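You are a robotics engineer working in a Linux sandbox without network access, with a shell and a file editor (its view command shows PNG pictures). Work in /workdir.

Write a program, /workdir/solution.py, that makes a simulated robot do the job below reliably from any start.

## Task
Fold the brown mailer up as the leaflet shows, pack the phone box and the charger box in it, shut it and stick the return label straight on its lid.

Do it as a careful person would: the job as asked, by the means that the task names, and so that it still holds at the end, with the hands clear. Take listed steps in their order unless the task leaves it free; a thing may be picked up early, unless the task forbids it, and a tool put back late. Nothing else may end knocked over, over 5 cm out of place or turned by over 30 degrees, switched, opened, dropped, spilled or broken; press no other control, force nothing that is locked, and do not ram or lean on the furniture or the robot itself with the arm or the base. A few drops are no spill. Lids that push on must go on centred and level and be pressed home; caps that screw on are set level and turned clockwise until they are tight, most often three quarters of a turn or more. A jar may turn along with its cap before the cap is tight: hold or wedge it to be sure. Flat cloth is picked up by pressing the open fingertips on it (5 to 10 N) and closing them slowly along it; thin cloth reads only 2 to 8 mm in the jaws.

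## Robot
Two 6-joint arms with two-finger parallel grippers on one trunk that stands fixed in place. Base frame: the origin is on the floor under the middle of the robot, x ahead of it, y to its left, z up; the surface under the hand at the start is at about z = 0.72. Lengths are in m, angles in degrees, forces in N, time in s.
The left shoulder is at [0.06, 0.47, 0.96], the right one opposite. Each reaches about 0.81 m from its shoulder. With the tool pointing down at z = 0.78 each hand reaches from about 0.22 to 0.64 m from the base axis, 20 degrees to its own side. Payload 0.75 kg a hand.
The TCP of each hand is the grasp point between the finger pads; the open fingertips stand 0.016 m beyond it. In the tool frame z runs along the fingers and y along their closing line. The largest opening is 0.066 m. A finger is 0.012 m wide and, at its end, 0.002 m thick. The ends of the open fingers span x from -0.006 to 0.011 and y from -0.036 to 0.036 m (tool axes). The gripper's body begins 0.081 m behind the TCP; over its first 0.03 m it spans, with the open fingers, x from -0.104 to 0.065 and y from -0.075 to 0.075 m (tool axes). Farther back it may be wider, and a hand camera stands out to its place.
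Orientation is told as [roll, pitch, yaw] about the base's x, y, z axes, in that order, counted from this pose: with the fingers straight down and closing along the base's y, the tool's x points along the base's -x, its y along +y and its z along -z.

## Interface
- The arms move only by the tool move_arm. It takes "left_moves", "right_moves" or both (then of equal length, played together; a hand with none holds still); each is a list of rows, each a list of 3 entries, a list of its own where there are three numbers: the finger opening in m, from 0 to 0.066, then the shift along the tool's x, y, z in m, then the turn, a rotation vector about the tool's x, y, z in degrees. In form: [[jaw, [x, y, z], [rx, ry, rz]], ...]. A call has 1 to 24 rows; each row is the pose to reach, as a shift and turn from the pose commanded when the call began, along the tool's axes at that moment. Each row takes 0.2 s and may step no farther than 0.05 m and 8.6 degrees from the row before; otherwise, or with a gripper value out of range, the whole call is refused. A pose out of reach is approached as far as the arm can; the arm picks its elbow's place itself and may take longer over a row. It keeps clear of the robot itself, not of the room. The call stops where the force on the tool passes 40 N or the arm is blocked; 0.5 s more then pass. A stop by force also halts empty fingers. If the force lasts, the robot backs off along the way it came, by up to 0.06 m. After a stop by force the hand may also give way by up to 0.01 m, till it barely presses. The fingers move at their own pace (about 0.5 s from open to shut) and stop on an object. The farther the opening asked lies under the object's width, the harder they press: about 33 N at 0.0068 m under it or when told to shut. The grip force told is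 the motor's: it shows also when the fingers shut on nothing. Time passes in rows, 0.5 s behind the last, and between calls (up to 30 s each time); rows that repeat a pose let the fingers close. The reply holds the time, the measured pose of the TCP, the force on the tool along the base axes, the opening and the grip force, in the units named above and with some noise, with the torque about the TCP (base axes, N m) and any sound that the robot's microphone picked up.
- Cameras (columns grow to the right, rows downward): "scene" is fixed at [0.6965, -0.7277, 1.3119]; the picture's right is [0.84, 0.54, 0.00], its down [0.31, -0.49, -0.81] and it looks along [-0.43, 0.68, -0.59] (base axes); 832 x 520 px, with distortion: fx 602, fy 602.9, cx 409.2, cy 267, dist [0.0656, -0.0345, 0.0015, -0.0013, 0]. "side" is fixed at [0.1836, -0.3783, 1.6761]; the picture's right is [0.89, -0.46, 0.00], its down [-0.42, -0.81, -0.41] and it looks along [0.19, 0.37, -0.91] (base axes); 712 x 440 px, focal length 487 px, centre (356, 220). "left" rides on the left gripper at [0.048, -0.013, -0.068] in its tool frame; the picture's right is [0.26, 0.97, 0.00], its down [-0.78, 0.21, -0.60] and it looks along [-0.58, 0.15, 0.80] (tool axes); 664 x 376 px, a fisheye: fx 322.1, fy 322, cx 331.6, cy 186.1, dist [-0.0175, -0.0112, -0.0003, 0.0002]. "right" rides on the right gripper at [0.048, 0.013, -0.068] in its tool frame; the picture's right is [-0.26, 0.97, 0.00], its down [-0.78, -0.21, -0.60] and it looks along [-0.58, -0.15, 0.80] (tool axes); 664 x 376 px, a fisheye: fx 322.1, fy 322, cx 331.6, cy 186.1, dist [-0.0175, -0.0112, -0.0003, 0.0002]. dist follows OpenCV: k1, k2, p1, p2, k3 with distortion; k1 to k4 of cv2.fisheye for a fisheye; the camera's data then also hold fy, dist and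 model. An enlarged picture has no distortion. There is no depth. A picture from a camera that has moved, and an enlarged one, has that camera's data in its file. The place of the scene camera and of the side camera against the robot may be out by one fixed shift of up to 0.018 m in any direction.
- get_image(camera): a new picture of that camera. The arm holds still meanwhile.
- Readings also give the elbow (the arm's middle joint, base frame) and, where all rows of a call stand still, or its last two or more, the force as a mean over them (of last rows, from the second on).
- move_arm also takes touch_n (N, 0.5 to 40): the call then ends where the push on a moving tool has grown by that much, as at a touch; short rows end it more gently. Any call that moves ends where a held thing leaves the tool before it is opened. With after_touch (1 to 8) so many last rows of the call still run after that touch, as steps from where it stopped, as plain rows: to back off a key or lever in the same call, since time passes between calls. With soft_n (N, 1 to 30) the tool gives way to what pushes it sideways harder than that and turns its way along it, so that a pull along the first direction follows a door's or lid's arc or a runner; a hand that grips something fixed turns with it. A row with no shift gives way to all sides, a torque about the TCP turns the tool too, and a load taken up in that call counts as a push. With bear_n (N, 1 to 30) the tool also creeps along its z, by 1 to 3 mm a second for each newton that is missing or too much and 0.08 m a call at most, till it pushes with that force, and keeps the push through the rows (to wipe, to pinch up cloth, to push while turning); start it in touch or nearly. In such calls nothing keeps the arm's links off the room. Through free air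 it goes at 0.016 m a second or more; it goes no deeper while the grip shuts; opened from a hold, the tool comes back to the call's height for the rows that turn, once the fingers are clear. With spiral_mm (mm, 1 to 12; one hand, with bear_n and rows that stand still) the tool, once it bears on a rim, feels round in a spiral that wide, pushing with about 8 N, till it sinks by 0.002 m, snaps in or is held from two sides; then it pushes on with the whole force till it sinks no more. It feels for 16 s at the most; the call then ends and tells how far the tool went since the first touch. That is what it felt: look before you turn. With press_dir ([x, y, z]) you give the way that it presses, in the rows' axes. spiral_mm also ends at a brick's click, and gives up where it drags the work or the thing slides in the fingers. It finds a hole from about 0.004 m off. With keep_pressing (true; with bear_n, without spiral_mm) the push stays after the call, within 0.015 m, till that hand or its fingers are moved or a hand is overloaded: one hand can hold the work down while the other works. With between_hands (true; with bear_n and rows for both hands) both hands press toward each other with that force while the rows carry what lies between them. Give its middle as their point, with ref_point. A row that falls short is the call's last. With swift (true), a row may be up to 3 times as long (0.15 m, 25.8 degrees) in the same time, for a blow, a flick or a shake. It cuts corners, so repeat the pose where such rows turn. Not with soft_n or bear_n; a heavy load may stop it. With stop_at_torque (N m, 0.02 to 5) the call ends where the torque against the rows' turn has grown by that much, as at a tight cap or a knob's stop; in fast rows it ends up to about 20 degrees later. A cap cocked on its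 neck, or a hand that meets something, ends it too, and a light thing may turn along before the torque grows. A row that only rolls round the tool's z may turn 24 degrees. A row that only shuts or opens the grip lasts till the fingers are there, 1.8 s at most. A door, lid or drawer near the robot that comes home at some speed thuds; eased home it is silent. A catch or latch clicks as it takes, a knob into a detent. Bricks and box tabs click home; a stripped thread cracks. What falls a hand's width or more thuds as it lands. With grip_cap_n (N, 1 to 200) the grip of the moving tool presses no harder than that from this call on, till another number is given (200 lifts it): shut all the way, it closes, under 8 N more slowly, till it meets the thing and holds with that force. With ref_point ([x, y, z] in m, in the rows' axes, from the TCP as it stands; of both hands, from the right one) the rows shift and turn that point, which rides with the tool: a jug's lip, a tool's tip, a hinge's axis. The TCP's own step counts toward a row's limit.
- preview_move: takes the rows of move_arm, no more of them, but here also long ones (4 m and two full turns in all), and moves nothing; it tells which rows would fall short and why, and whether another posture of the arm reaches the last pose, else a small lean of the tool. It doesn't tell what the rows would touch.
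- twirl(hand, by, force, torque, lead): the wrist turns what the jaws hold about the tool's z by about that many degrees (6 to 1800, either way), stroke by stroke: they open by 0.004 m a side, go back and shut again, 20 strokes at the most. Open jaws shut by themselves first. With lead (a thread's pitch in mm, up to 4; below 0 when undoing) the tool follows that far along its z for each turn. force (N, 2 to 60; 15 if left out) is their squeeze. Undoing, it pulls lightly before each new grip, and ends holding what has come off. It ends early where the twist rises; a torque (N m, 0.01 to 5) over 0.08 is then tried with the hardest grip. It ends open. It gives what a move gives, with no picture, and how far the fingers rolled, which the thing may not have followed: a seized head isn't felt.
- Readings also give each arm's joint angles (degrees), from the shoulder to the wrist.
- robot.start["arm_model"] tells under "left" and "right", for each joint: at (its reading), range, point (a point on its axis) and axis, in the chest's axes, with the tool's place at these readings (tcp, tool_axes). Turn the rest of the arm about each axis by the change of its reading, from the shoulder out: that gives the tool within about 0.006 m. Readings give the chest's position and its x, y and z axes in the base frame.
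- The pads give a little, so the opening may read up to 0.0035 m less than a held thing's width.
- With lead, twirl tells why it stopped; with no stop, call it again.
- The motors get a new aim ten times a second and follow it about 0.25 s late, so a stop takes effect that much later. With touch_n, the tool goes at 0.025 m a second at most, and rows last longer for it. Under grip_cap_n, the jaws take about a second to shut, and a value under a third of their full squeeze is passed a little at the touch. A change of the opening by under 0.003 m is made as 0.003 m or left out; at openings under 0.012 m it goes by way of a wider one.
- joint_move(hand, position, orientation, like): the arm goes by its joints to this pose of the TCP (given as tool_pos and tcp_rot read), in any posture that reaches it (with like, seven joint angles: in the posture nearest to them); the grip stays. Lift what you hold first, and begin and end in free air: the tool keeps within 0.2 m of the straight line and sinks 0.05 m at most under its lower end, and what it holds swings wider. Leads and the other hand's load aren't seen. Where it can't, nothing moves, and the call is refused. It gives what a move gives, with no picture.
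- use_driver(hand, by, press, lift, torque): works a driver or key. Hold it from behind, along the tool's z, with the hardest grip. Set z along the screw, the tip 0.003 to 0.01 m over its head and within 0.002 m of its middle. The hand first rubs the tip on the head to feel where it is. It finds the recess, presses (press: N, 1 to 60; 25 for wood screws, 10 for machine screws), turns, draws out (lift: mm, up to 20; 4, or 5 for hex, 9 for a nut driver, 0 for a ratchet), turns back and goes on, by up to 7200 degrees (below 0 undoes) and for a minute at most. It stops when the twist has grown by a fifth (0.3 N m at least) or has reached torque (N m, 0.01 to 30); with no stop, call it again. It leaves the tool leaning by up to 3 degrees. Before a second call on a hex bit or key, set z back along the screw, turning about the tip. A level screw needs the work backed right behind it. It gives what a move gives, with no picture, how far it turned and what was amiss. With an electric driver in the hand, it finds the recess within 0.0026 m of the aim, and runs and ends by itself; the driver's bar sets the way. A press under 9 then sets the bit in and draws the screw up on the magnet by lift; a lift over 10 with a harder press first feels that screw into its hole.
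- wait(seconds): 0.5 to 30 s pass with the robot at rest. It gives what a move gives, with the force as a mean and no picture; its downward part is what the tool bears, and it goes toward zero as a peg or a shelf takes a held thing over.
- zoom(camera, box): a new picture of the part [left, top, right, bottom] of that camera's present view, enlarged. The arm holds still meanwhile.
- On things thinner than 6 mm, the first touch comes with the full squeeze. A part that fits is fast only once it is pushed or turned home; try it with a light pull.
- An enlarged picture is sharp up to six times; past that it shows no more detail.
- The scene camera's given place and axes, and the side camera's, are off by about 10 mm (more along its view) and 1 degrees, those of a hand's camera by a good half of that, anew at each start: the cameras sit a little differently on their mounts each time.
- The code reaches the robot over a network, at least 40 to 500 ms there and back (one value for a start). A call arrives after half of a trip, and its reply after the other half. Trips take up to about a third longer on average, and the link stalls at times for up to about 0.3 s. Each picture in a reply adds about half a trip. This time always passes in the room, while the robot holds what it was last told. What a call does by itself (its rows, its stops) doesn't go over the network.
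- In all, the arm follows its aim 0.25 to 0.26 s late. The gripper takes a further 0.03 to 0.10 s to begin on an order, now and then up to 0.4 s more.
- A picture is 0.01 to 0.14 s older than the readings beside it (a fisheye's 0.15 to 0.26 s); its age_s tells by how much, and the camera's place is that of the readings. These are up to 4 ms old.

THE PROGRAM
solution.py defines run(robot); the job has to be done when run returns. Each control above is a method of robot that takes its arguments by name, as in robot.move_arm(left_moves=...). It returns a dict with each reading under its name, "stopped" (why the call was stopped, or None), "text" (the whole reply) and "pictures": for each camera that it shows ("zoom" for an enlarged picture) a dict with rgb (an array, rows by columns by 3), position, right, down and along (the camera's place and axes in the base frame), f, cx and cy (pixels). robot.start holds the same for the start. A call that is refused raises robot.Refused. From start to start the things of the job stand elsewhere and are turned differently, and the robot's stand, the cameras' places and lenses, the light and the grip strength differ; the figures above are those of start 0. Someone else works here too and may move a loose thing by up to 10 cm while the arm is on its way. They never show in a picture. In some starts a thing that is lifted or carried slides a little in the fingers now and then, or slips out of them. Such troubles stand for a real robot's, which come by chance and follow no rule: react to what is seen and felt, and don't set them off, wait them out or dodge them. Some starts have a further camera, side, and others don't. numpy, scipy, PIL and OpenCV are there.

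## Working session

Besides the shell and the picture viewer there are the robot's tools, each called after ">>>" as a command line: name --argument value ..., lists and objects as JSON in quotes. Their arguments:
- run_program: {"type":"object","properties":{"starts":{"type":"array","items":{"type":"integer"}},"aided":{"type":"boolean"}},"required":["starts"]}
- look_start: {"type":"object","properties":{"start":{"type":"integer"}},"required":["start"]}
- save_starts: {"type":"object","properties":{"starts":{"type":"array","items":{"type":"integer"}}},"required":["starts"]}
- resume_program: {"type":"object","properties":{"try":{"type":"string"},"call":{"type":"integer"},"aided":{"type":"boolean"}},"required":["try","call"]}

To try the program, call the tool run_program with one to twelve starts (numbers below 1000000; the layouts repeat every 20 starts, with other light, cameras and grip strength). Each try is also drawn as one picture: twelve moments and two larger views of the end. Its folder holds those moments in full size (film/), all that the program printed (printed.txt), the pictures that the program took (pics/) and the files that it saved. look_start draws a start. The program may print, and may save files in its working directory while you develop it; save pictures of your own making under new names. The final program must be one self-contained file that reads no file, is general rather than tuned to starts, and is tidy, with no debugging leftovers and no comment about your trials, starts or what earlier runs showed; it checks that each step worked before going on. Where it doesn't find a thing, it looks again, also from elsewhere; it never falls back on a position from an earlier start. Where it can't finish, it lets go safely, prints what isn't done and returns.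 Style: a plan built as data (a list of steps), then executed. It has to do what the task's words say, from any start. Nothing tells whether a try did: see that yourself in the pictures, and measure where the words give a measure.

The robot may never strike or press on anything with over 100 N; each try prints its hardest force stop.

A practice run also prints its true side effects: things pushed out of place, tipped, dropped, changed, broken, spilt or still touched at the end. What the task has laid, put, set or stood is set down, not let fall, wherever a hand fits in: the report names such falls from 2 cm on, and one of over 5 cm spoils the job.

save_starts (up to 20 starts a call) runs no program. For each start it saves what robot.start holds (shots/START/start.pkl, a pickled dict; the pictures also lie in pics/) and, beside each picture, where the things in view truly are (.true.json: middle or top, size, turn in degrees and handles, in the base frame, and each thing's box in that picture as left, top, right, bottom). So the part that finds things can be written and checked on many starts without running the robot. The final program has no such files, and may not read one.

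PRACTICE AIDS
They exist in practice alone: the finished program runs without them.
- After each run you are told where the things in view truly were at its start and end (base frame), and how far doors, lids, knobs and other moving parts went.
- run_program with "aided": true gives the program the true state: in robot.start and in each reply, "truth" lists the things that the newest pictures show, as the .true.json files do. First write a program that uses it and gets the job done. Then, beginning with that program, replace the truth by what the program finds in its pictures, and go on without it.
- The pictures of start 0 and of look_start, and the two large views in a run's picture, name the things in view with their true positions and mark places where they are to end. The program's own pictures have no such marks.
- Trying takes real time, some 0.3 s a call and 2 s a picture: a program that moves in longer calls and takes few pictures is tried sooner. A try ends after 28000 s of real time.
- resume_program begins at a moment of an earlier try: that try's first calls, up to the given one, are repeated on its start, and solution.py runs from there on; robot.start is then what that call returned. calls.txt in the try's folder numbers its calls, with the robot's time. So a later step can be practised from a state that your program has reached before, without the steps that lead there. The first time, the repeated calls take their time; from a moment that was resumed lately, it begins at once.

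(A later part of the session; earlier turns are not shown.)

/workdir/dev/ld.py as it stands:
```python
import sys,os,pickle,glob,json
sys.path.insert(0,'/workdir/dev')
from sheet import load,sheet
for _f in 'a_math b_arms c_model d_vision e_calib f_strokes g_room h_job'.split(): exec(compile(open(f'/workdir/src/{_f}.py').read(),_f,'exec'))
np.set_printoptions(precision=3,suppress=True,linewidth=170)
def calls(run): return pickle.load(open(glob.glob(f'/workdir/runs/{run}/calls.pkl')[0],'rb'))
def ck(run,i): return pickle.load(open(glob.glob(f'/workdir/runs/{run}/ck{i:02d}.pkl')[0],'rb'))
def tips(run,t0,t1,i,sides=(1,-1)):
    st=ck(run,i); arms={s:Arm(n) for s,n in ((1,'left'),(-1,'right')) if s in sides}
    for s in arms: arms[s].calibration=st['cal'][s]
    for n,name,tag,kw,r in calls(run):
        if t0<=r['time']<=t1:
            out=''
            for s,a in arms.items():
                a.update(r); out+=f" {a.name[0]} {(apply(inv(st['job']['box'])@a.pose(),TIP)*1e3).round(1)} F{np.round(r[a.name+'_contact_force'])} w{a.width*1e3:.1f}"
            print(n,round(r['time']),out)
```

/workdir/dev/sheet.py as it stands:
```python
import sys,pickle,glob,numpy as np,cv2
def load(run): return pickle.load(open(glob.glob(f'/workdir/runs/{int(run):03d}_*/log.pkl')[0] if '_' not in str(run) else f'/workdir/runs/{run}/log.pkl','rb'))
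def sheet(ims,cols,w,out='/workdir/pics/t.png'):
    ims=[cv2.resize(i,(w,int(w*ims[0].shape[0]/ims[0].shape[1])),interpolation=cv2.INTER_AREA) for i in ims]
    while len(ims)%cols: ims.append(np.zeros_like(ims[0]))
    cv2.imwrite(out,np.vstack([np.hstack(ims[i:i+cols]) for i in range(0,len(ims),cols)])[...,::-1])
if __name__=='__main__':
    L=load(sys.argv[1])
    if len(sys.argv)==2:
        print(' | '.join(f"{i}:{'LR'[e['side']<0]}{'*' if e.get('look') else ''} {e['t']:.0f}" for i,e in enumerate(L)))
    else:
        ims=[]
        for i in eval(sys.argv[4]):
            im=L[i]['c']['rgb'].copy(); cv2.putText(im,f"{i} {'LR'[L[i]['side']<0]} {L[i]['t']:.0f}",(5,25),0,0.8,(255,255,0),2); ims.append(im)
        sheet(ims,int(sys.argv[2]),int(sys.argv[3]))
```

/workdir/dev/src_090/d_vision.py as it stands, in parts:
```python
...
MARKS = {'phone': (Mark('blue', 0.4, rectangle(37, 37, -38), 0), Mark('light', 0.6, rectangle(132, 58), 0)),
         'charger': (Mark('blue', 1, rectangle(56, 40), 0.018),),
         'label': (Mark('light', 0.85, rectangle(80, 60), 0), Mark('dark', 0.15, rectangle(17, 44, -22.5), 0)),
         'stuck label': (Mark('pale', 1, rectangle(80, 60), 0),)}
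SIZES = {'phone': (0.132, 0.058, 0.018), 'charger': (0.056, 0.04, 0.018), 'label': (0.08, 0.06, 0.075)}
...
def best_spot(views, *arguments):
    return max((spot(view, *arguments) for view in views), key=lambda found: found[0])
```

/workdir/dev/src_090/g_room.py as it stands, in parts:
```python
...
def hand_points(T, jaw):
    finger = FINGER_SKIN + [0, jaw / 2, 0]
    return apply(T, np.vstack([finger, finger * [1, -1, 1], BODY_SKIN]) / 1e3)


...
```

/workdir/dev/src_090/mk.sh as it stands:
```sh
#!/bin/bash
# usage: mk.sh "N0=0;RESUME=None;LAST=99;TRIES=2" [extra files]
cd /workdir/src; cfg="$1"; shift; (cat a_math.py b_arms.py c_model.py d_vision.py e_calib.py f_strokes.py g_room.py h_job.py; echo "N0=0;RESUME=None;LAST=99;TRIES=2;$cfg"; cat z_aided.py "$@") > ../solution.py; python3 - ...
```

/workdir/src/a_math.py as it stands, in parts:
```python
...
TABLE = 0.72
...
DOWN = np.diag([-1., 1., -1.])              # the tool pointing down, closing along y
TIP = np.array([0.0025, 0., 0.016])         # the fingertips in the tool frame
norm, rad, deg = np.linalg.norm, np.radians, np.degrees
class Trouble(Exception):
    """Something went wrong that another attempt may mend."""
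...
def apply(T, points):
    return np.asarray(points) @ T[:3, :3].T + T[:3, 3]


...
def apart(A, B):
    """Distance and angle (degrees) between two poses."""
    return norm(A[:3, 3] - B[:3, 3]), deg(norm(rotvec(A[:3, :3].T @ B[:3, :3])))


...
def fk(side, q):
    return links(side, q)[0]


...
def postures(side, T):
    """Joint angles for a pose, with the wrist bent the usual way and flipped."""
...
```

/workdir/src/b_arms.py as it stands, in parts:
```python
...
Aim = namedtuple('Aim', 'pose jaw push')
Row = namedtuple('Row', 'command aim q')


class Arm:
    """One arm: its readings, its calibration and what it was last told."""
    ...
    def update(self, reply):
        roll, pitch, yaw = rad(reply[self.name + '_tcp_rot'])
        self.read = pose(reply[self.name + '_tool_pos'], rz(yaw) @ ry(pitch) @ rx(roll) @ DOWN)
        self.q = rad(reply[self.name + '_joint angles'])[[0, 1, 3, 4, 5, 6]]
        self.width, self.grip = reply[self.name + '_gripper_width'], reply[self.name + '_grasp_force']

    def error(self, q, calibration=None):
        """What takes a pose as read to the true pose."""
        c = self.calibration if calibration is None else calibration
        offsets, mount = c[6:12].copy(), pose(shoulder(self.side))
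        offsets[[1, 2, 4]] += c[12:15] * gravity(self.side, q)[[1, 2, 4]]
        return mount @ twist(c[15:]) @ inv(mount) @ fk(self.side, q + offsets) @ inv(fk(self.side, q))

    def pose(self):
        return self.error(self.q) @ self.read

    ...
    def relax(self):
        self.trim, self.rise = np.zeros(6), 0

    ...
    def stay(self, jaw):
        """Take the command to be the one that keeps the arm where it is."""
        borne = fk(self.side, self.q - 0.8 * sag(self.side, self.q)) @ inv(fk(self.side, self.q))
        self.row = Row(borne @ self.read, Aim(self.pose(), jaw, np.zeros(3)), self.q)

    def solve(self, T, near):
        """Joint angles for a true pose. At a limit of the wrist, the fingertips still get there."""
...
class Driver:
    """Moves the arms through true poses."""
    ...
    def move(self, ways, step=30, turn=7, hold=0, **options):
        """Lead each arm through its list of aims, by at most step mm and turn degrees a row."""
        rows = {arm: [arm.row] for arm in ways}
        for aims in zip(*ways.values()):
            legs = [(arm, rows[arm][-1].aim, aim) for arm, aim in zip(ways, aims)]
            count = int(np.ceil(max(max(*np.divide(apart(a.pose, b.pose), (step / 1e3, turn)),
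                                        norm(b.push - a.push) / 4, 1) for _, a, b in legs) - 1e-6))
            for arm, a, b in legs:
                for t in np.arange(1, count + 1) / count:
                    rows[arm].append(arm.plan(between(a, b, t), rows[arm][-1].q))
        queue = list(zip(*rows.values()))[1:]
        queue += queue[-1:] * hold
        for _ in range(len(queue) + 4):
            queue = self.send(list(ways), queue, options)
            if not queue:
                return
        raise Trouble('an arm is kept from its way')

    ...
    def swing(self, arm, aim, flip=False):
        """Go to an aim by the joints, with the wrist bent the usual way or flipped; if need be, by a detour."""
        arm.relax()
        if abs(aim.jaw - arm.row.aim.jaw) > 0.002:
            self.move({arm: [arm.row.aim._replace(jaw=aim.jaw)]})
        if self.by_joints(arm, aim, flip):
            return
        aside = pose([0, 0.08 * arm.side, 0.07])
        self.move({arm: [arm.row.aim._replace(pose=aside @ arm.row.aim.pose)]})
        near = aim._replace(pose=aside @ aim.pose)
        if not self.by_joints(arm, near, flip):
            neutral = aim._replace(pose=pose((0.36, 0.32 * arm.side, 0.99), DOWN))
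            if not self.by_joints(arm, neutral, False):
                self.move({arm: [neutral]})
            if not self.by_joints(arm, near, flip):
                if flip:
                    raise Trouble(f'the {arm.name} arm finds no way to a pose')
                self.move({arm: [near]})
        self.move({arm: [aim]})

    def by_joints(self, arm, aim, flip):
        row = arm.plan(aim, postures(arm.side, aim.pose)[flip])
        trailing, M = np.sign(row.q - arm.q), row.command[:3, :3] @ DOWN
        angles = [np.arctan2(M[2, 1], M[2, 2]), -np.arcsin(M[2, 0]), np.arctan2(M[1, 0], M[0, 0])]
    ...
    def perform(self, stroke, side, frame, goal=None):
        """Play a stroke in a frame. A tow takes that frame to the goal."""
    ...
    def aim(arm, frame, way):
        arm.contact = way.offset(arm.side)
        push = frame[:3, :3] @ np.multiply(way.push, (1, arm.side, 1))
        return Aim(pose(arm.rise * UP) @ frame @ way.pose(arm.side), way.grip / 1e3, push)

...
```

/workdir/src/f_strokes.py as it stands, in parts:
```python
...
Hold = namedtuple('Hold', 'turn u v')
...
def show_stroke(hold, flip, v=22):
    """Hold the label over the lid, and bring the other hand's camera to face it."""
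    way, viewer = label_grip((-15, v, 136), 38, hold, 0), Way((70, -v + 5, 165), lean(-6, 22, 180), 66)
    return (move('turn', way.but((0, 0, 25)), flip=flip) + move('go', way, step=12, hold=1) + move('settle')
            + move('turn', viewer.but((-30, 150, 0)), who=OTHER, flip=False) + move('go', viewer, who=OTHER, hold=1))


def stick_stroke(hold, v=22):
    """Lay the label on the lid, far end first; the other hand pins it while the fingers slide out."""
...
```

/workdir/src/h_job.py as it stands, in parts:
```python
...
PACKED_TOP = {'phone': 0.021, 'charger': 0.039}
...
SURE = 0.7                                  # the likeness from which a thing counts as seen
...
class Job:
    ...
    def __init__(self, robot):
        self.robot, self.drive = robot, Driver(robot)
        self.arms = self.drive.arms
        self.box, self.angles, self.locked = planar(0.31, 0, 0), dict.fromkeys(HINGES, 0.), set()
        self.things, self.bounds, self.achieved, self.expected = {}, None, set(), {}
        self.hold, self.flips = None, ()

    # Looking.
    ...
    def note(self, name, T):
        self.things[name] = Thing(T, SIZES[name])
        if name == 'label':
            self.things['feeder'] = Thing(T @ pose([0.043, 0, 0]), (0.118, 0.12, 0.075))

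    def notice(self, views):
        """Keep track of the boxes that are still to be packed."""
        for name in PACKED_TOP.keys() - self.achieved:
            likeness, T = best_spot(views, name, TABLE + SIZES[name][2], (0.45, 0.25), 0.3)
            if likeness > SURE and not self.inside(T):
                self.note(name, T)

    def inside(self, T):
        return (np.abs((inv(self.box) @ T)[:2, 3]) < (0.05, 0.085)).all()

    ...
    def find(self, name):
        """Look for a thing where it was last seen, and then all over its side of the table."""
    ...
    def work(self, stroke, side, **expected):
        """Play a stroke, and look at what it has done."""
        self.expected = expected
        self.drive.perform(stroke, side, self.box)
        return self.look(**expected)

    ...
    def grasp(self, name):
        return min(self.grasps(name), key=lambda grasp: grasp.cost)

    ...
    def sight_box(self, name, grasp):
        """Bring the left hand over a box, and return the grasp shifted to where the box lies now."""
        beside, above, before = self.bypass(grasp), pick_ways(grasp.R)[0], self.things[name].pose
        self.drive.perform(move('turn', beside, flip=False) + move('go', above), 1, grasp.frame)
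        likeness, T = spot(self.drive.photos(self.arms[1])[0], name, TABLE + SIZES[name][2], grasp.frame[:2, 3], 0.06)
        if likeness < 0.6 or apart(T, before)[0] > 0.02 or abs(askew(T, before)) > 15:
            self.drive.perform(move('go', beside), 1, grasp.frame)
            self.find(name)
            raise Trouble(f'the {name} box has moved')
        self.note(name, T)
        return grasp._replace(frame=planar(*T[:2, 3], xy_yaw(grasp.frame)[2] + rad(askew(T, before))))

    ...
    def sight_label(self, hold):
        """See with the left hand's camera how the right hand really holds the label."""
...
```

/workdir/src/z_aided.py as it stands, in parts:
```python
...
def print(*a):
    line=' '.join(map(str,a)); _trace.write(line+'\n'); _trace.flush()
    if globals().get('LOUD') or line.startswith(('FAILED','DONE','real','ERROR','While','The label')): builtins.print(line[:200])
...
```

```bash
cd /workdir; cat dev/ed.py; cp -r src dev/src_097; python3 - <<'E'
import re
def sub(path,a,b):
    s=open(path).read(); assert s.count(a)==1,(path,a,s.count(a)); open(path,'w').write(s.replace(a,b))
p='src/b_arms.py'
sub(p,"""        queue += queue[-1:] * hold
        for _ in range(len(queue) + 4):
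            queue = self.send(list(ways), queue, options)
""","""        self.play(list(ways), queue + queue[-1:] * hold, options)

    def play(self, arms, queue, options):
        for _ in range(len(queue) + 4):
            queue = self.send(arms, queue, options)
""")
sub(p,"""        if not self.by_joints(arm, near, flip):
            neutral = aim._replace(pose=pose((0.36, 0.32 * arm.side, 0.99), DOWN))
            if not self.by_joints(arm, neutral, False):
                self.move({arm: [neutral]})
            if not self.by_joints(arm, near, flip):
                if flip:
                    raise Trouble(f'the {arm.name} arm finds no way to a pose')
                self.move({arm: [near]})
        self.move({arm: [aim]})
""","""        if not self.by_joints(arm, near, flip):
            self.detour(arm, near, flip)
        self.move({arm: [aim]})

    def detour(self, arm, aim, flip):
        \"\"\"Go to an aim by way of a raised posture, in which the wrist is rolled and then bent over.\"\"\"
        start, goal = arm.q, arm.solve(aim.pose, postures(arm.side, aim.pose)[flip])
        raised = [np.r_[RAISED, rolled[3], rad(31) * np.sign(bent[4]), rolled[5]]
                  for rolled, bent in ((start, start), (goal, start), (goal, goal))]
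        path = [q for a, b in zip([start] + raised, raised + [goal])
                for q in np.linspace(a, b, int(np.abs(b - a).max() / rad(7)) + 2)[1:]]
        self.play([arm], [[Row(fk(arm.side, q), aim._replace(pose=arm.error(q) @ fk(arm.side, q)), q)] for q in path], {})
""")
sub(p,"""Row = namedtuple('Row', 'command aim q')
""","""Row = namedtuple('Row', 'command aim q')
RAISED = rad([20, -15, 125])                # shoulder and elbow angles at which the wrist can turn any way
""")
p='src/h_job.py'
sub(p,"""        \"\"\"Keep track of the boxes that are still to be packed.\"\"\"
        for name in PACKED_TOP.keys() - self.achieved:
            likeness, T = best_spot(views, name, TABLE + SIZES[name][2], (0.45, 0.25), 0.3)
            if likeness > SURE and not self.inside(T):
                self.note(name, T)
""","""        \"\"\"Keep track of the loose boxes from afar. Half hidden, a box may seem turned about its mark.\"\"\"
        for name in PACKED_TOP.keys() - self.achieved - self.doubted:
            likeness, T = best_spot(views, name, TABLE + SIZES[name][2], (0.45, 0.25), 0.3)
            if likeness > SURE and not self.inside(T):
                known, mark = self.things.get(name), np.r_[MARKS[name][0].outline.mean(0) / 1e3, 0]
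                if not known or apart(T, known.pose)[0] < 0.02 or norm(apply(T, mark) - apply(known.pose, mark)) > 0.02:
                    self.note(name, T)
""")
sub(p,"""        self.hold, self.flips = None, ()
""","""        self.doubted, self.hold, self.flips = set(), None, ()
""")
sub(p,"""            self.drive.perform(move('go', beside), 1, grasp.frame)
            self.find(name)
""","""            self.drive.perform(move('go', beside), 1, grasp.frame)
            self.doubted.add(name)
            self.find(name)
""")
E
cat > dev/x_57.py <<'E'

def PREP(job):
    if job.robot.start['time']<1520: return
    job.box=pickle.load(open('/workdir/runs/097_start57/log.pkl','rb'))[96]['box']
    for a in job.arms.values(): a.relax(); a.stay(0. if a.side<0 else 0.066)
    job.hold=Hold(0,0,0); job.flips=(False,True)
    d=job.drive; arm=job.arms[-1]
    old=Driver.send
    def send(self,arms,queue,o):
        r=old(self,arms,queue,o); print('  sent',deg(arms[0].row.q).round(),deg(arms[0].q).round(),arms[0].read[:3,3]); return r
    Driver.send=send
    d.perform(show_stroke(job.hold,False),-1,job.box)
    Driver.send=old
    job.work(stick_stroke(job.sight_label(job.hold)),-1)
E
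cd src; ./mk.sh "RESUME=[('097_start57',18),('097_start41',12)];LAST=18;TRIES=4;LOUD=1" ../dev/x_57.py
```

```text
def sub(f,a,b,n=1):
    f='/workdir/src/'+f; s=open(f).read(); assert s.count(a)>=1,(f,a); open(f,'w').write(s.replace(a,b) if n==0 else s.replace(a,b,n))
def cut(f,a,b,new):
    f='/workdir/src/'+f; s=open(f).read(); i=s.index(a); j=s.index(b,i) if b else len(s); open(f,'w').write(s[:i]+new+s[j:])
```

>>> resume_program --try "097_start57" --call 893 --aided true

```text
start 57: the program ran to its end; ended at 1635 s after 62 calls; force stops 0; side effects: none; picture: runs/098_start57/film.png
truly, at the start (base frame, m): brown mailer middle [0.313, -0.054, 0.721], turned -59.0 degrees; phone box middle [0.5, 0.194, 0.729], turned -15.0 degrees; brown mailer inside top [0.317, -0.052, 0.723], turned -59.0 degrees; charger box middle [0.374, 0.24, 0.729], turned 17.0 degrees; return label middle [0.381, -0.337, 0.795], turned -67.0 degrees; brown mailer left back ear middle [0.325, 0.093, 0.722], turned to 0.0 degrees (shut 90.0, open 0.0); brown mailer left lid wing middle [0.405, 0.127, 0.722], turned to 0.0 degrees (shut 90.0, open 0.0); brown mailer right outer wall middle [0.379, -0.164, 0.722], turned to 0.0 degrees (shut 90.0, open 0.0); brown mailer right front ear middle [0.302, -0.2, 0.721], turned to -0.0 degrees (shut 90.0, open 0.0); brown mailer left inner wall middle [0.215, 0.113, 0.722], turned to 0.0 degrees (shut 90.0, open 0.0); brown mailer left wall top middle [0.231, 0.085, 0.721], turned to 0.0 degrees (shut 90.0, open 0.0); brown mailer right wall top middle [0.395, -0.192, 0.722], turned to -0.0 degrees (shut 90.0, open 0.0); brown mailer front wall middle [0.24, -0.097, 0.721], turned to -0.0 degrees (shut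 90.0, open 0.0); brown mailer left outer wall middle [0.248, 0.057, 0.721], turned to 0.0 degrees (shut 90.0, open 0.0); brown mailer right inner wall middle [0.412, -0.22, 0.722], turned to -0.0 degrees (shut 90.0, open 0.0); brown mailer right back ear middle [0.447, -0.114, 0.722], turned to 0.0 degrees (shut 90.0, open 0.0)
truly, at the end (base frame, m): brown mailer middle [0.406, -0.012, 0.721], turned -80.0 degrees; phone box middle [0.416, -0.011, 0.732], turned -80.0 degrees; brown mailer inside top [0.409, -0.011, 0.723], turned -80.0 degrees; charger box middle [0.405, -0.014, 0.75], turned -80.0 degrees; return label middle [0.412, -0.037, 0.78], turned -80.0 degrees; label feeder middle [0.42, -0.32, 0.757], turned -67.0 degrees; brown mailer left wall top middle [0.389, 0.082, 0.78], turned to 92.7 degrees (shut 90.0, open 0.0); brown mailer right wall top middle [0.422, -0.106, 0.78], turned to 91.5 degrees (shut 90.0, open 0.0); brown mailer left outer wall middle [0.388, 0.085, 0.751], turned to 89.5 degrees (shut 90.0, open 0.0); brown mailer left lid wing middle [0.391, 0.074, 0.757], turned to 88.9 degrees (shut 90.0, open 0.0); brown mailer left inner wall middle [0.389, 0.078, 0.751], turned to 86.6 degrees (shut 90.0, open 0.0); brown mailer left front ear middle [0.357, 0.076, 0.75], turned to 89.5 degrees (shut 90.0, open 0.0); brown mailer right outer wall middle [0.423, -0.109, 0.751], turned to 89.5 degrees (shut 90.0, open 0.0); brown mailer left back ear middle [0.419, 0.087, 0.749], turned to 89.5 degrees (shut 90.0, open 0.0); brown mailer right lid wing middle [0.422, -0.098, 0.756], turned to 88.9 degrees (shut 90.0, open 0.0); brown mailer right inner wall middle [0.422, -0.102, 0.751], turned to 87.8 degrees (shut 90.0, open 0.0)
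truly, parts that move: brown mailer left back ear turns from 90 (shut) to 0 (open) degrees: 0 at the start, -28.4 to 164.5 on the way, 89.5 at the end; brown mailer left lid wing turns from 90 (shut) to 0 (open) degrees: 0 at the start, -0.1 to 95.1 on the way, 88.9 at the end; brown mailer right outer wall turns from 90 (shut) to 0 (open) degrees: 0 at the start, -3.1 to 90.4 on the way, 89.5 at the end; brown mailer right front ear turns from 90 (shut) to 0 (open) degrees: -0 at the start, -27.9 to 166.1 on the way, 89.5 at the end; brown mailer left inner wall turns from 90 (shut) to 0 (open) degrees: 0 at the start, 0 to 110.9 on the way, 86.6 at the end; brown mailer left wall top turns from 90 (shut) to 0 (open) degrees: 0 at the start, -0.4 to 98.2 on the way, 92.7 at the end; brown mailer right wall top turns from 90 (shut) to 0 (open) degrees: -0 at the start, -0.4 to 97.3 on the way, 91.5 at the end; brown mailer front wall turns from 90 (shut) to 0 (open) degrees: -0 at the start, -0 to 146.7 on the way, 89.3 at the end
   refused joint_move it found no way there; nothing moved
  sent [ -13.  -35.  156. -107.  -30.  172.] [ -14.  -35.  156. -105.  -30.  170.] [ 0.344 -0.439  0.976]
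   refused joint_move it found no way there; nothing moved
  sent [ 20. -15. 125. -93. -31.  53.] [ 20. -15. 125. -92. -31.  53.] [ 0.421 -0.232  1.098]
  sent [  20.  -15.  125.  -75.  -31. -112.] [  20.  -15.  125.  -75.  -31. -112.] [ 0.433 -0.232  1.127]
  sent [  50.    3.  116.  -68.   39. -174.] [  50.    3.  116.  -68.   39. -174.] [ 0.44  -0.203  0.996]
  sent [  62.   10.  112.  -68.   43. -174.] [  62.   10.  113.  -68.   43. -174.] [ 0.387 -0.124  0.964]
  sent [  67.   29.   98.  -72.   45. -167.] [  67.   28.   98.  -72.   45. -167.] [ 0.389 -0.038  0.904]
  sent [  67.   31.   99.  -75.   44. -162.] [  67.   31.   98.  -75.   44. -163.] [ 0.388 -0.037  0.878]
  sent [  67.   31.   99.  -75.   44. -162.] [  67.   31.   99.  -76.   44. -162.] [ 0.386 -0.039  0.87 ]
  sent [  49.   48.   49.    3.   60. -127.] [  49.   47.   50.    3.   60. -127.] [ 0.47  -0.019  0.9  ]
    hold [0 0 0] [-0.3  0.9 -1.5]
    ground 1578s left 2.6
  1597s #1  | moved [-3  0] 0 
18 stick the label on @886
  1601s #3  | moved [0 0] -1 
    in box: stuck label 0.86 [  7. -24.] -168.6
    skew 1.305633073037626
  1634s #5  | moved [0 0] 0 
    in box: stuck label 0.85 [  7. -25.] -168.7
    skew 0.8891550390443399
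DONE @ 911
settles [0.8 2.8 0.8]
real 60
```

```bash
cd /workdir; for s in 57 50; do echo == $s; awk '/^7 fold the left/,/^8 lift/' runs/097_start$s/trace.txt | cut -c1-220; done; echo == 80; awk '/^14 fold/,/^17 shut/' runs/097_start80/trace.txt | cut -c1-200; echo == 68;  awk '/^12 pack/,/^13 pack/' runs/097_start68/trace.txt | cut -c1-200; echo == 53; awk '/^18 stick/,/^real/' runs/097_start53/trace.txt | cut -c1-200
```

```text
== 57
7 fold the left ears in @362
  plan 45 opt0 [0.365 0.01 ] 8 tow=0 gap 15 margin 6 lee 8 things 4
  657s #49  | moved [-3  0] 1 
  plan 27 opt0 [0.362 0.01 ] 9 tow=None gap 18 margin 1 lee 8 things 4
   ! 696 left hand out of reach: row 6 (row 6: the arm would meet the robot's body; short by 0.016 m and 1.0 degrees)
   ! 697 left hand out of reach: row 1 (row 1: the arm would meet the robot's body; short by 0.041 m and 1.0 degrees)
While trying to fold the left ears in: the left arm falls short
    at [('fold_ears', 1888), ('work', 1781), ('perform', 454)] call 405 t 697 #51
  721s #53 back_earL=90 | moved [ 0 -1] -1 
  plan 4 opt0 [0.363 0.009] 8 tow=None gap 30 margin 6 lee 8 things 4
   ! 741 left hand out of reach: row 7 (row 7: the arm would meet the robot's body; short by 0.023 m and 0.0 degrees)
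   ! 742 left hand out of reach: row 1 (row 1: the arm would meet the robot's body; short by 0.025 m and 1.0 degrees)
  763s #55 front_earL=90 | moved [0 1] 0 
8 lift the left side @443
== 50
7 fold the left ears in @321
  plan 34 opt0 [0.366 0.111] 9 tow=None gap 99 margin 2 lee 5 things 4
   ! 659 row 18 (left hand): the held thing left the tool
   ! 671 left hand out of reach: row 6 (row 6: the arm would meet the robot's body; short by 0.019 m and 1.0 degrees)
   ! 672 left hand out of reach: row 1 (row 1: the arm would meet the robot's body; short by 0.043 m and 1.0 degrees)
While trying to fold the left ears in: the left arm falls short
    at [('fold_ears', 1888), ('work', 1781), ('perform', 454)] call 348 t 672 #43
  699s #45 back_earL=96 | moved [-1 -4] 0 
  plan 30 opt0 [0.365 0.107] 9 tow=None gap 99 margin 3 lee 5 things 4
   refused joint_move it found no way there; nothing moved
   ! 730 left hand out of reach: row 6 (row 6: the arm would meet the robot's body; short by 0.018 m and 1.0 degrees)
   ! 730 left hand out of reach: row 1 (row 1: the arm would meet the robot's body; short by 0.045 m and 1.0 degrees)
While trying to fold the left ears in: the left arm falls short
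    at [('fold_ears', 1888), ('work', 1781), ('perform', 454)] call 381 t 730 #47
  757s #49  | moved [0 0] 0 
  plan 26 opt0 [0.365 0.107] 9 tow=None gap 99 margin 4 lee 5 things 4
   ! 784 left hand out of reach: row 1 (row 1: the arm would meet the robot's body; short by 0.006 m and 1.0 degrees)
   ! 785 left hand out of reach: row 1 (row 1: the arm would meet the robot's body; short by 0.008 m and 1.0 degrees)
   ! 786 left hand out of reach: row 1 (row 1: the arm would meet the robot's body; short by 0.004 m and 1.0 degrees)
   refused joint_move it found no way there; nothing moved
  812s #51 front=84 front_earL=89 | moved [2 1] 0 
8 lift the left side @428
== 80
14 fold the wings in @674
  plan 30 opt0 [0.41 0.  ] -4 tow=0 gap 99 margin 7 lee 9 things 2
  1187s #79  | moved [ 0 -1] 0 
  plan 3 opt0 [ 0.41  -0.001] -4 tow=None gap 99 margin 7 lee 9 things 2
  1261s #81 lid=67 wingL=88 wingR=86 | moved [-2  2] 1 
15 crease the tuck flap @730
  plan 3 opt0 [0.409 0.002] -3 tow=None gap 99 margin 99 lee 19 things 2
  1316s #83 lid=48 tuck=55 | moved [1 2] 0 
16 tuck the flap in @755
    settle 1344s [3.6] [3.1]
  1361s #85 lid=66 tuck=104 | moved [ 6 -3] -5 
  plan 5 opt0 [0.416 0.   ] -9 tow=None gap 99 margin 106 lee 15 things 2
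    settle 1387s [12.9] [13.6]
While trying to tuck the flap in: the left hand does not hold what it should
    at [('tuck_in', 2016), ('crease_tuck', 2012), ('work', 1781)] call 802 t 1390 #87
  1413s #89 lid=40 tuck=72 | moved [ 2 -4] -2 
  1459s #91 lid=80 tuck=91 | moved [-1  2] 0 
17 shut the lid @847
== 68
12 pack the phone box @568
  993s #64 front=89 front_earR=90 back_earR=90 topR=90 | moved [0 0] 0 
  plan 33 opt0 [0.41 0.  ] 0 tow=0 gap 94 margin 10 lee 8 things 4
  1022s #66  | moved [-1 -4] 0 
  plan 3 opt0 [ 0.409 -0.004] 0 tow=None gap 94 margin 9 lee 8 things 4
    grasp 8 [ 0.14  0.07 -0.99] 58
   ! 1040 row 7 (left hand): the held thing left the tool
While trying to pack the phone box: the left hand does not hold what it should
    at [('pack', 1985), ('perform', 454), ('do_feel', 501)] call 605 t 1042 #69
    seen phone [0.62  0.248] 107.0
  1052s #71  | moved [0 0] 0 
  1056s #73  | moved [0 0] 0 
  plan 3 opt0 [ 0.41  -0.003] 1 tow=None gap 94 margin 10 lee 8 things 4
    grasp 6 [ 0.14  0.   -0.99] 58
    settle 1070s [3.1] [3.3]
  1111s #76  | moved [-1  4] 1 
    in box: phone 0.88 [ 8. -4.] 91.3
13 pack the charger box @661
== 53
18 stick the label on @870
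  1484s #88  | moved [0 0] 0 
    in box: stuck label 0.36 [-81. -68.] -86.0
    skew None
  plan 45 opt0 [0.36 0.1 ] 0 tow=0 gap 24 margin 52 lee 8 things 2
   ! 1522 row 3 (left hand): the held thing left the tool
  1537s #91  | moved [-1 -1] 2 
  plan 43 opt0 [0.36 0.1 ] 2 tow=None gap 8 margin 58 lee 7 things 2
    hold [75.   0.  16.7] [77.4 -1.8 15.6]
    ground 1586s left 2.7
  1606s #94  | moved [0 0] 0 
    in box: stuck label 0.85 [  1. -21.] -172.9
    skew 5.03521102434587
  1643s #96  | moved [0 0] 0 
    in box: stuck label 0.84 [  1. -21.] -172.7
    skew 5.178450473128578
The label lies 5 degrees askew.
DONE @ 977
settles [2.7 2.3 1. ]
real 1032
```

```bash
cd /workdir; python3 - <<'E'
exec(open('dev/ld.py').read())
for run,rng in (('097_start57',[(400,406),(418,428)]),('097_start50',[(344,349),(377,382),(396,412)])):
    st=ck(run,7); a=Arm('left'); a.calibration=st['cal'][1]
    for n,name,tag,kw,r in calls(run):
        if any(lo<=n<=hi for lo,hi in rng):
            a.update(r); P=hand_points(a.read,a.width)
            low=P[P[:,2]<0.72+0.134]
            print(n,name[:5],round(r['time']),apply(a.read,TIP).round(3),deg(a.q).round().astype(int),'minx',P[P[:,0].argmin()].round(3),'low',low[low[:,0].argmin()].round(3) if len(low) else None,'!' if 'body' in r['text'] else '', len(kw.get('left_moves',[])))
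E
```

```text
400 move_ 689 [0.367 0.097 0.755] [ 39  38 125 -39 -44   1] minx [0.265 0.16  0.823] low [0.265 0.16  0.823]  6
401 move_ 691 [0.297 0.185 0.869] [ 33   4 150 -55 -39  14] minx [0.195 0.248 0.937] low None  7
402 move_ 693 [0.295 0.187 0.867] [ 33   3 150 -56 -38  15] minx [0.193 0.249 0.937] low None  1
403 joint 695 [0.286 0.199 0.855] [  26    9  133 -117  -49   64] minx [0.229 0.283 0.921] low [0.284 0.203 0.852]  0
404 move_ 696 [0.232 0.155 0.773] [ 39  23 139 -82 -40  34] minx [0.174 0.241 0.836] low [0.174 0.241 0.836] ! 8
405 move_ 697 [0.232 0.155 0.773] [ 39  23 139 -82 -40  34] minx [0.174 0.241 0.836] low [0.174 0.241 0.836] ! 2
406 wait 698 [0.232 0.155 0.773] [ 39  23 139 -82 -40  34] minx [0.174 0.241 0.836] low [0.174 0.241 0.836]  0
418 joint 720 [0.33  0.259 0.883] [ 41   5 117  -5  58 -43] minx [0.249 0.267 0.993] low None  0
419 wait 721 [0.33  0.258 0.883] [ 41   5 117  -5  58 -43] minx [0.249 0.267 0.993] low None  0
422 move_ 726 [0.331 0.255 0.886] [ 41   5 116  -5  58 -43] minx [0.25  0.264 0.997] low None  1
423 joint 729 [0.294 0.197 0.858] [  26    9  131 -117  -49   64] minx [0.237 0.253 0.95 ] low None  0
424 move_ 730 [0.294 0.197 0.858] [  26    9  131 -117  -49   64] minx [0.237 0.253 0.95 ] low None  0
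425 joint 732 [0.294 0.197 0.858] [  26    9  131 -117  -49   64] minx [0.237 0.253 0.95 ] low None  0
426 move_ 735 [0.294 0.198 0.858] [  26    9  131 -117  -49   64] minx [0.237 0.254 0.95 ] low [0.296 0.201 0.854]  0
427 move_ 736 [0.294 0.198 0.858] [  26    9  131 -117  -49   64] minx [0.236 0.254 0.95 ] low [0.296 0.201 0.854]  0
428 move_ 737 [0.293 0.198 0.857] [  26    9  131 -117  -49   64] minx [0.237 0.254 0.95 ] low [0.294 0.202 0.854]  0
344 move_ 666 [0.3   0.289 0.86 ] [  5   0 156 -84 -48  18] minx [0.198 0.348 0.932] low [0.249 0.383 0.852]  7
345 move_ 667 [0.299 0.29  0.859] [  5   0 156 -84 -48  18] minx [0.197 0.373 0.9  ] low [0.247 0.384 0.852]  1
346 joint 669 [0.303 0.301 0.854] [   6    5  137 -127  -56   55] minx [0.243 0.357 0.943] low [0.301 0.305 0.851]  0
347 move_ 671 [0.239 0.256 0.772] [ 18  20 148 -96 -44  26] minx [0.18  0.315 0.86 ] low [0.18  0.322 0.853] ! 8
348 move_ 672 [0.239 0.256 0.772] [ 18  20 148 -96 -44  26] minx [0.18  0.34  0.836] low [0.18  0.34  0.836] ! 2
349 wait 673 [0.238 0.256 0.772] [ 18  20 148 -96 -44  26] minx [0.179 0.34  0.836] low [0.179 0.34  0.836]  0
377 move_ 724 [0.302 0.298 0.853] [   7    6  137 -127  -56   56] minx [0.242 0.38  0.919] low [0.3   0.302 0.849]  0
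378 move_ 726 [0.301 0.298 0.852] [   7    6  137 -127  -56   56] minx [0.242 0.38  0.919] low [0.299 0.302 0.849]  0
379 move_ 728 [0.301 0.299 0.853] [   7    6  137 -127  -56   56] minx [0.242 0.38  0.919] low [0.299 0.302 0.849]  0
380 move_ 730 [0.238 0.254 0.773] [ 19  20 148 -96 -44  26] minx [0.18  0.31  0.864] low [0.18  0.321 0.853] ! 8
381 move_ 730 [0.238 0.254 0.773] [ 19  20 148 -96 -44  26] minx [0.179 0.31  0.864] low [0.179 0.321 0.853] ! 2
382 wait 732 [0.238 0.254 0.773] [ 19  20 148 -96 -44  26] minx [0.179 0.31  0.864] low [0.179 0.321 0.853]  0
398 move_ 762 [0.332 0.355 0.89 ] [ 27  -4 125  -6  58 -58] minx [0.254 0.361 1.003] low None  1
399 joint 765 [0.309 0.294 0.856] [   8    6  135 -127  -56   56] minx [0.248 0.347 0.948] low [0.307 0.298 0.853]  0
400 move_ 766 [0.309 0.294 0.856] [   8    6  135 -127  -56   56] minx [0.248 0.347 0.948] low [0.307 0.298 0.853]  0
401 joint 769 [0.308 0.295 0.856] [   7    6  135 -127  -56   56] minx [0.248 0.347 0.947] low [0.307 0.298 0.852]  0
402 move_ 772 [0.308 0.295 0.855] [   7    6  135 -127  -56   56] minx [0.247 0.347 0.947] low [0.306 0.299 0.852]  0
403 move_ 773 [0.308 0.295 0.855] [   7    6  135 -127  -56   56] minx [0.247 0.347 0.947] low [0.306 0.299 0.852]  0
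404 move_ 774 [0.308 0.295 0.855] [   7    6  135 -127  -56   56] minx [0.247 0.347 0.947] low [0.306 0.299 0.852]  0
405 move_ 775 [0.308 0.295 0.855] [   7    6  135 -127  -56   56] minx [0.247 0.347 0.947] low [0.306 0.299 0.852]  0
406 move_ 776 [0.308 0.295 0.855] [   7    6  135 -127  -56   56] minx [0.247 0.347 0.947] low [0.306 0.299 0.852]  0
407 move_ 778 [0.308 0.295 0.855] [   7    6  135 -127  -56   56] minx [0.247 0.347 0.947] low [0.306 0.299 0.852]  0
408 move_ 779 [0.308 0.295 0.855] [   7    6  135 -127  -56   56] minx [0.247 0.347 0.947] low [0.306 0.299 0.852]  0
409 move_ 781 [0.307 0.295 0.855] [   7    6  135 -127  -56   56] minx [0.247 0.347 0.947] low [0.306 0.299 0.852]  0
410 move_ 783 [0.238 0.223 0.743] [ 26  28 144 -84 -43  19] minx [0.179 0.28  0.834] low [0.179 0.28  0.834]  8
411 move_ 784 [0.238 0.223 0.743] [ 26  28 144 -84 -43  19] minx [0.179 0.28  0.834] low [0.179 0.28  0.834] ! 2
412 move_ 785 [0.238 0.223 0.743] [ 26  28 144 -84 -43  19] minx [0.179 0.28  0.834] low [0.179 0.28  0.834] ! 1
```

```bash
cd /workdir; grep -l "meet the robot" runs/09[0-7]*/trace.txt | while read f; do echo $f $(awk '/^[0-9]+ /{s=$1} /meet the robot/{printf "%s:%s ", s, $3}' $f); done; python3 dev/sheet.py 097_start50 2 664 "[43,44,47,48]"
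```

```text
runs/090_start34/trace.txt 11:right 11:right 11:right 11:right
runs/090_start37/trace.txt 4:left 4:left 4:left 4:left 4:left 4:left 4:left 4:left 4:left 4:left 4:left 4:left 4:left 4:left 4:left 4:left 4:left 4:left 4:left 4:left 4:left 4:left 4:left 4:left 4:left 4:left
runs/095_start30/trace.txt 7:left 7:left
runs/097_start50/trace.txt 7:left 7:left 7:left 7:left 7:left 7:left 7:left
runs/097_start57/trace.txt 7:left 7:left 7:left 7:left
```

View /workdir/runs/097_start50/film.png

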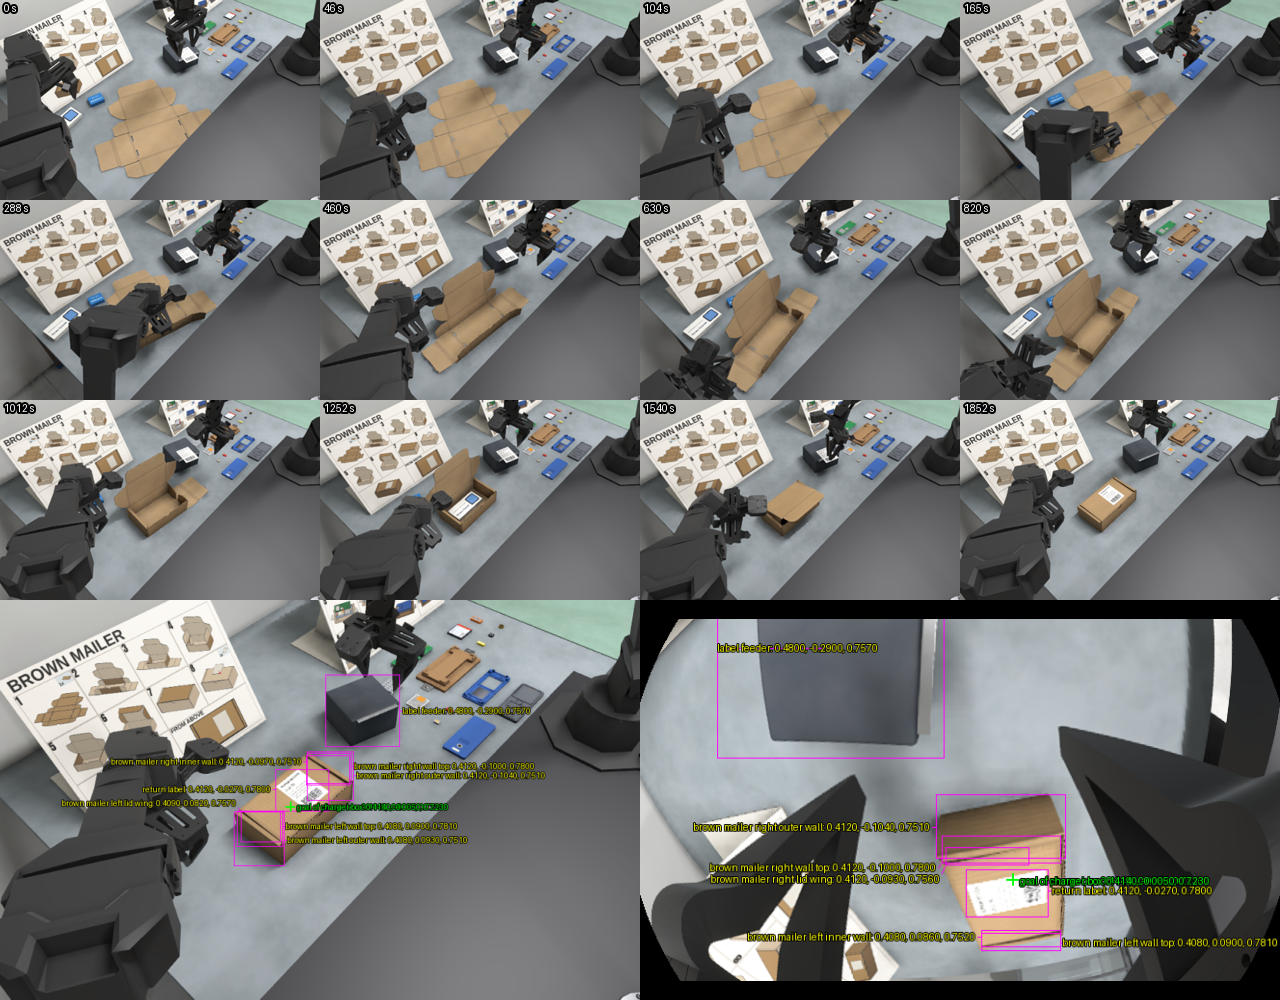

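```bash
cd /workdir; for f in runs/09[567]_*/trace.txt; do echo $(basename $(dirname $f)) $(awk '/^14 fold/,/^18 stick/' $f | grep "moved\|settle " | grep "lid=\|settle" | sed 's/ *[0-9]*s #[0-9]*//; s/| moved//; s/wing[LR]=[0-9]* //g' | tr '\n' ';'); done | cut -c1-230; python3 dev/sheet.py 097_start80 2 664 "[83,84,85,86,87,88]"
```

```text
095_start20
095_start21 lid=69 [-12 1] 3 ; lid=41 tuck=58 [2 6] 0 ; lid=79 tuck=93 [-1 -1] 0 ; lid=92 tuck=86 [1 0] 0 ;
095_start24 lid=70 [3 0] 2 wingL!88; lid=48 tuck=57 [ 3 -3] -1 ; lid=79 tuck=94 [ 0 -1] 0 ; lid=92 tuck=82 [0 0] 0 ;
095_start25 lid=67 [0 3] 1 ; lid=49 tuck=56 [ 3 -3] -2 ; lid=79 tuck=93 [ 0 -2] 0 ; lid=92 tuck=80 [0 0] 0 ;
095_start27 lid=70 [-3 -3] 1 ; lid=46 tuck=60 [3 0] 0 ; lid=82 tuck=90 [-1 -1] 0 ; lid=92 tuck=82 [0 1] 0 ;
095_start29 lid=70 [2 2] 0 ; lid=52 tuck=4 [-3 -2] 1 ; lid=46 tuck=58 [2 1] -1 ; lid=77 tuck=96 [-1 -1] 0 ; lid=92 tuck=76 [0 0] 0 ;
095_start30 lid=70 [-1 -1] 2 ; lid=47 tuck=59 [ 1 -1] -1 ; settle 1560s [3.5] [3.8]; lid=78 tuck=93 [ 0 -1] 0 ; lid=92 tuck=82 [-1 0] 1 ;
095_start31 lid=73 [-4 1] 1 ; lid=47 tuck=60 [1 0] 0 ; lid=79 tuck=92 [ 0 -1] 0 ; lid=92 tuck=80 [0 0] 0 ;
096_start32 lid=73 [-1 0] 1 wingL!88; lid=47 tuck=59 [ 2 -1] 0 ; lid=79 tuck=93 [ 0 -2] 0 ; lid=92 tuck=80 [0 0] 0 ;
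096_start33 lid=69 [0 1] 1 ; lid=48 tuck=56 [3 3] -1 ; lid=77 tuck=97 [0 0] 0 ; lid=92 tuck=82 [0 0] 0 ;
096_start35 lid=69 [-1 2] 1 ; lid=48 tuck=59 [ 2 -1] -1 ; lid=80 tuck=86 [-1 1] 1 ; lid=92 tuck=80 [1 1] 0 ;
096_start36 lid=73 [-3 1] 1 ; lid=48 tuck=57 [ 2 -1] -1 ; lid=81 tuck=91 [-1 0] 0 ; lid=92 tuck=80 [0 0] 0 ;
096_start39 lid=64 [0 0] 1 ; lid=47 tuck=59 [ 1 -1] -1 ; lid=78 tuck=94 [-1 0] 0 ; lid=92 tuck=80 [1 0] 0 ;
096_start40
096_start43 lid=73 [-5 -1] 3 ; lid=46 tuck=58 [ 0 -1] 0 ; lid=79 tuck=93 [ 0 -2] 0 ; lid=92 tuck=82 [0 0] 0 ;
096_start46 lid=71 [0 6] 0 ; lid=46 tuck=59 [1 0] -1 ; lid=78 tuck=93 [0 1] 0 ; settle 1685s [2.7] [3.9]; lid=92 tuck=70 [-1 3] -1 ;
096_start48 lid=67 [-7 -1] 2 ; lid=50 tuck=56 [ 2 -3] -1 ; lid=81 tuck=91 [-1 -3] 0 ; lid=92 tuck=86 [1 0] -1 ;
096_start54 lid=70 [-3 0] 1 ; lid=45 tuck=59 [2 0] -2 ; lid=79 tuck=87 [-2 0] 0 ; lid=92 tuck=80 [0 2] 0 ;
097_start41
097_start42 lid=70 [-1 2] 1 ; lid=46 tuck=58 [2 1] -1 ; lid=80 tuck=91 [-1 -1] 0 ; lid=92 tuck=72 [-1 1] -1 ;
097_start50 lid=74 [2 0] 1 ; lid=47 tuck=59 [ 1 -1] -1 ; lid=78 tuck=92 [0 0] 0 ; lid=92 tuck=86 [-1 1] 0 ;
097_start53 lid=68 [-1 1] 0 ; lid=45 tuck=59 [-2 -3] -1 ; lid=78 tuck=95 [-1 -1] 1 ; lid=92 tuck=88 [0 0] -1 ;
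097_start57 lid=75 [-2 -1] 1 ; lid=45 tuck=59 [1 1] 0 ; lid=78 tuck=92 [-1 -1] 0 ; lid=92 tuck=80 [0 2] -1 ;
097_start58 lid=68 [-1 4] -1 ; lid=42 tuck=58 [ 5 -1] 2 wingR!87; lid=76 tuck=105 [-1 2] 0 wingR!88; lid=92 tuck=87 [0 1] 0 wingR!89;
097_start59 lid=74 [-1 2] 1 ; lid=44 tuck=60 [0 0] 0 ; lid=79 tuck=92 [0 0] 0 ; lid=92 tuck=70 [-1 2] 0 ;
097_start60 lid=73 [3 0] 1 ; lid=46 tuck=56 [2 2] -2 ; lid=78 tuck=94 [-1 -1] 0 ; lid=92 tuck=82 [0 1] 0 ;
097_start68 lid=74 [-4 1] 1 ; lid=48 tuck=57 [ 3 -1] -1 ; lid=79 tuck=92 [0 2] 0 ; settle 1359s [1.8] [3.2]; lid=92 tuck=80 [0 1] 0 ;
097_start80 lid=67 [-2 2] 1 ; lid=48 tuck=55 [1 2] 0 ; settle 1344s [3.6] [3.1]; lid=66 tuck=104 [ 6 -3] -5 ; settle 1387s [12.9] [13.6]; lid=40 tuck=72 [ 2 -4] -2 ; lid=80 tuck=91 [-1 2] 0 ; lid=92 tuck=80 [0 0] 0 ;
```

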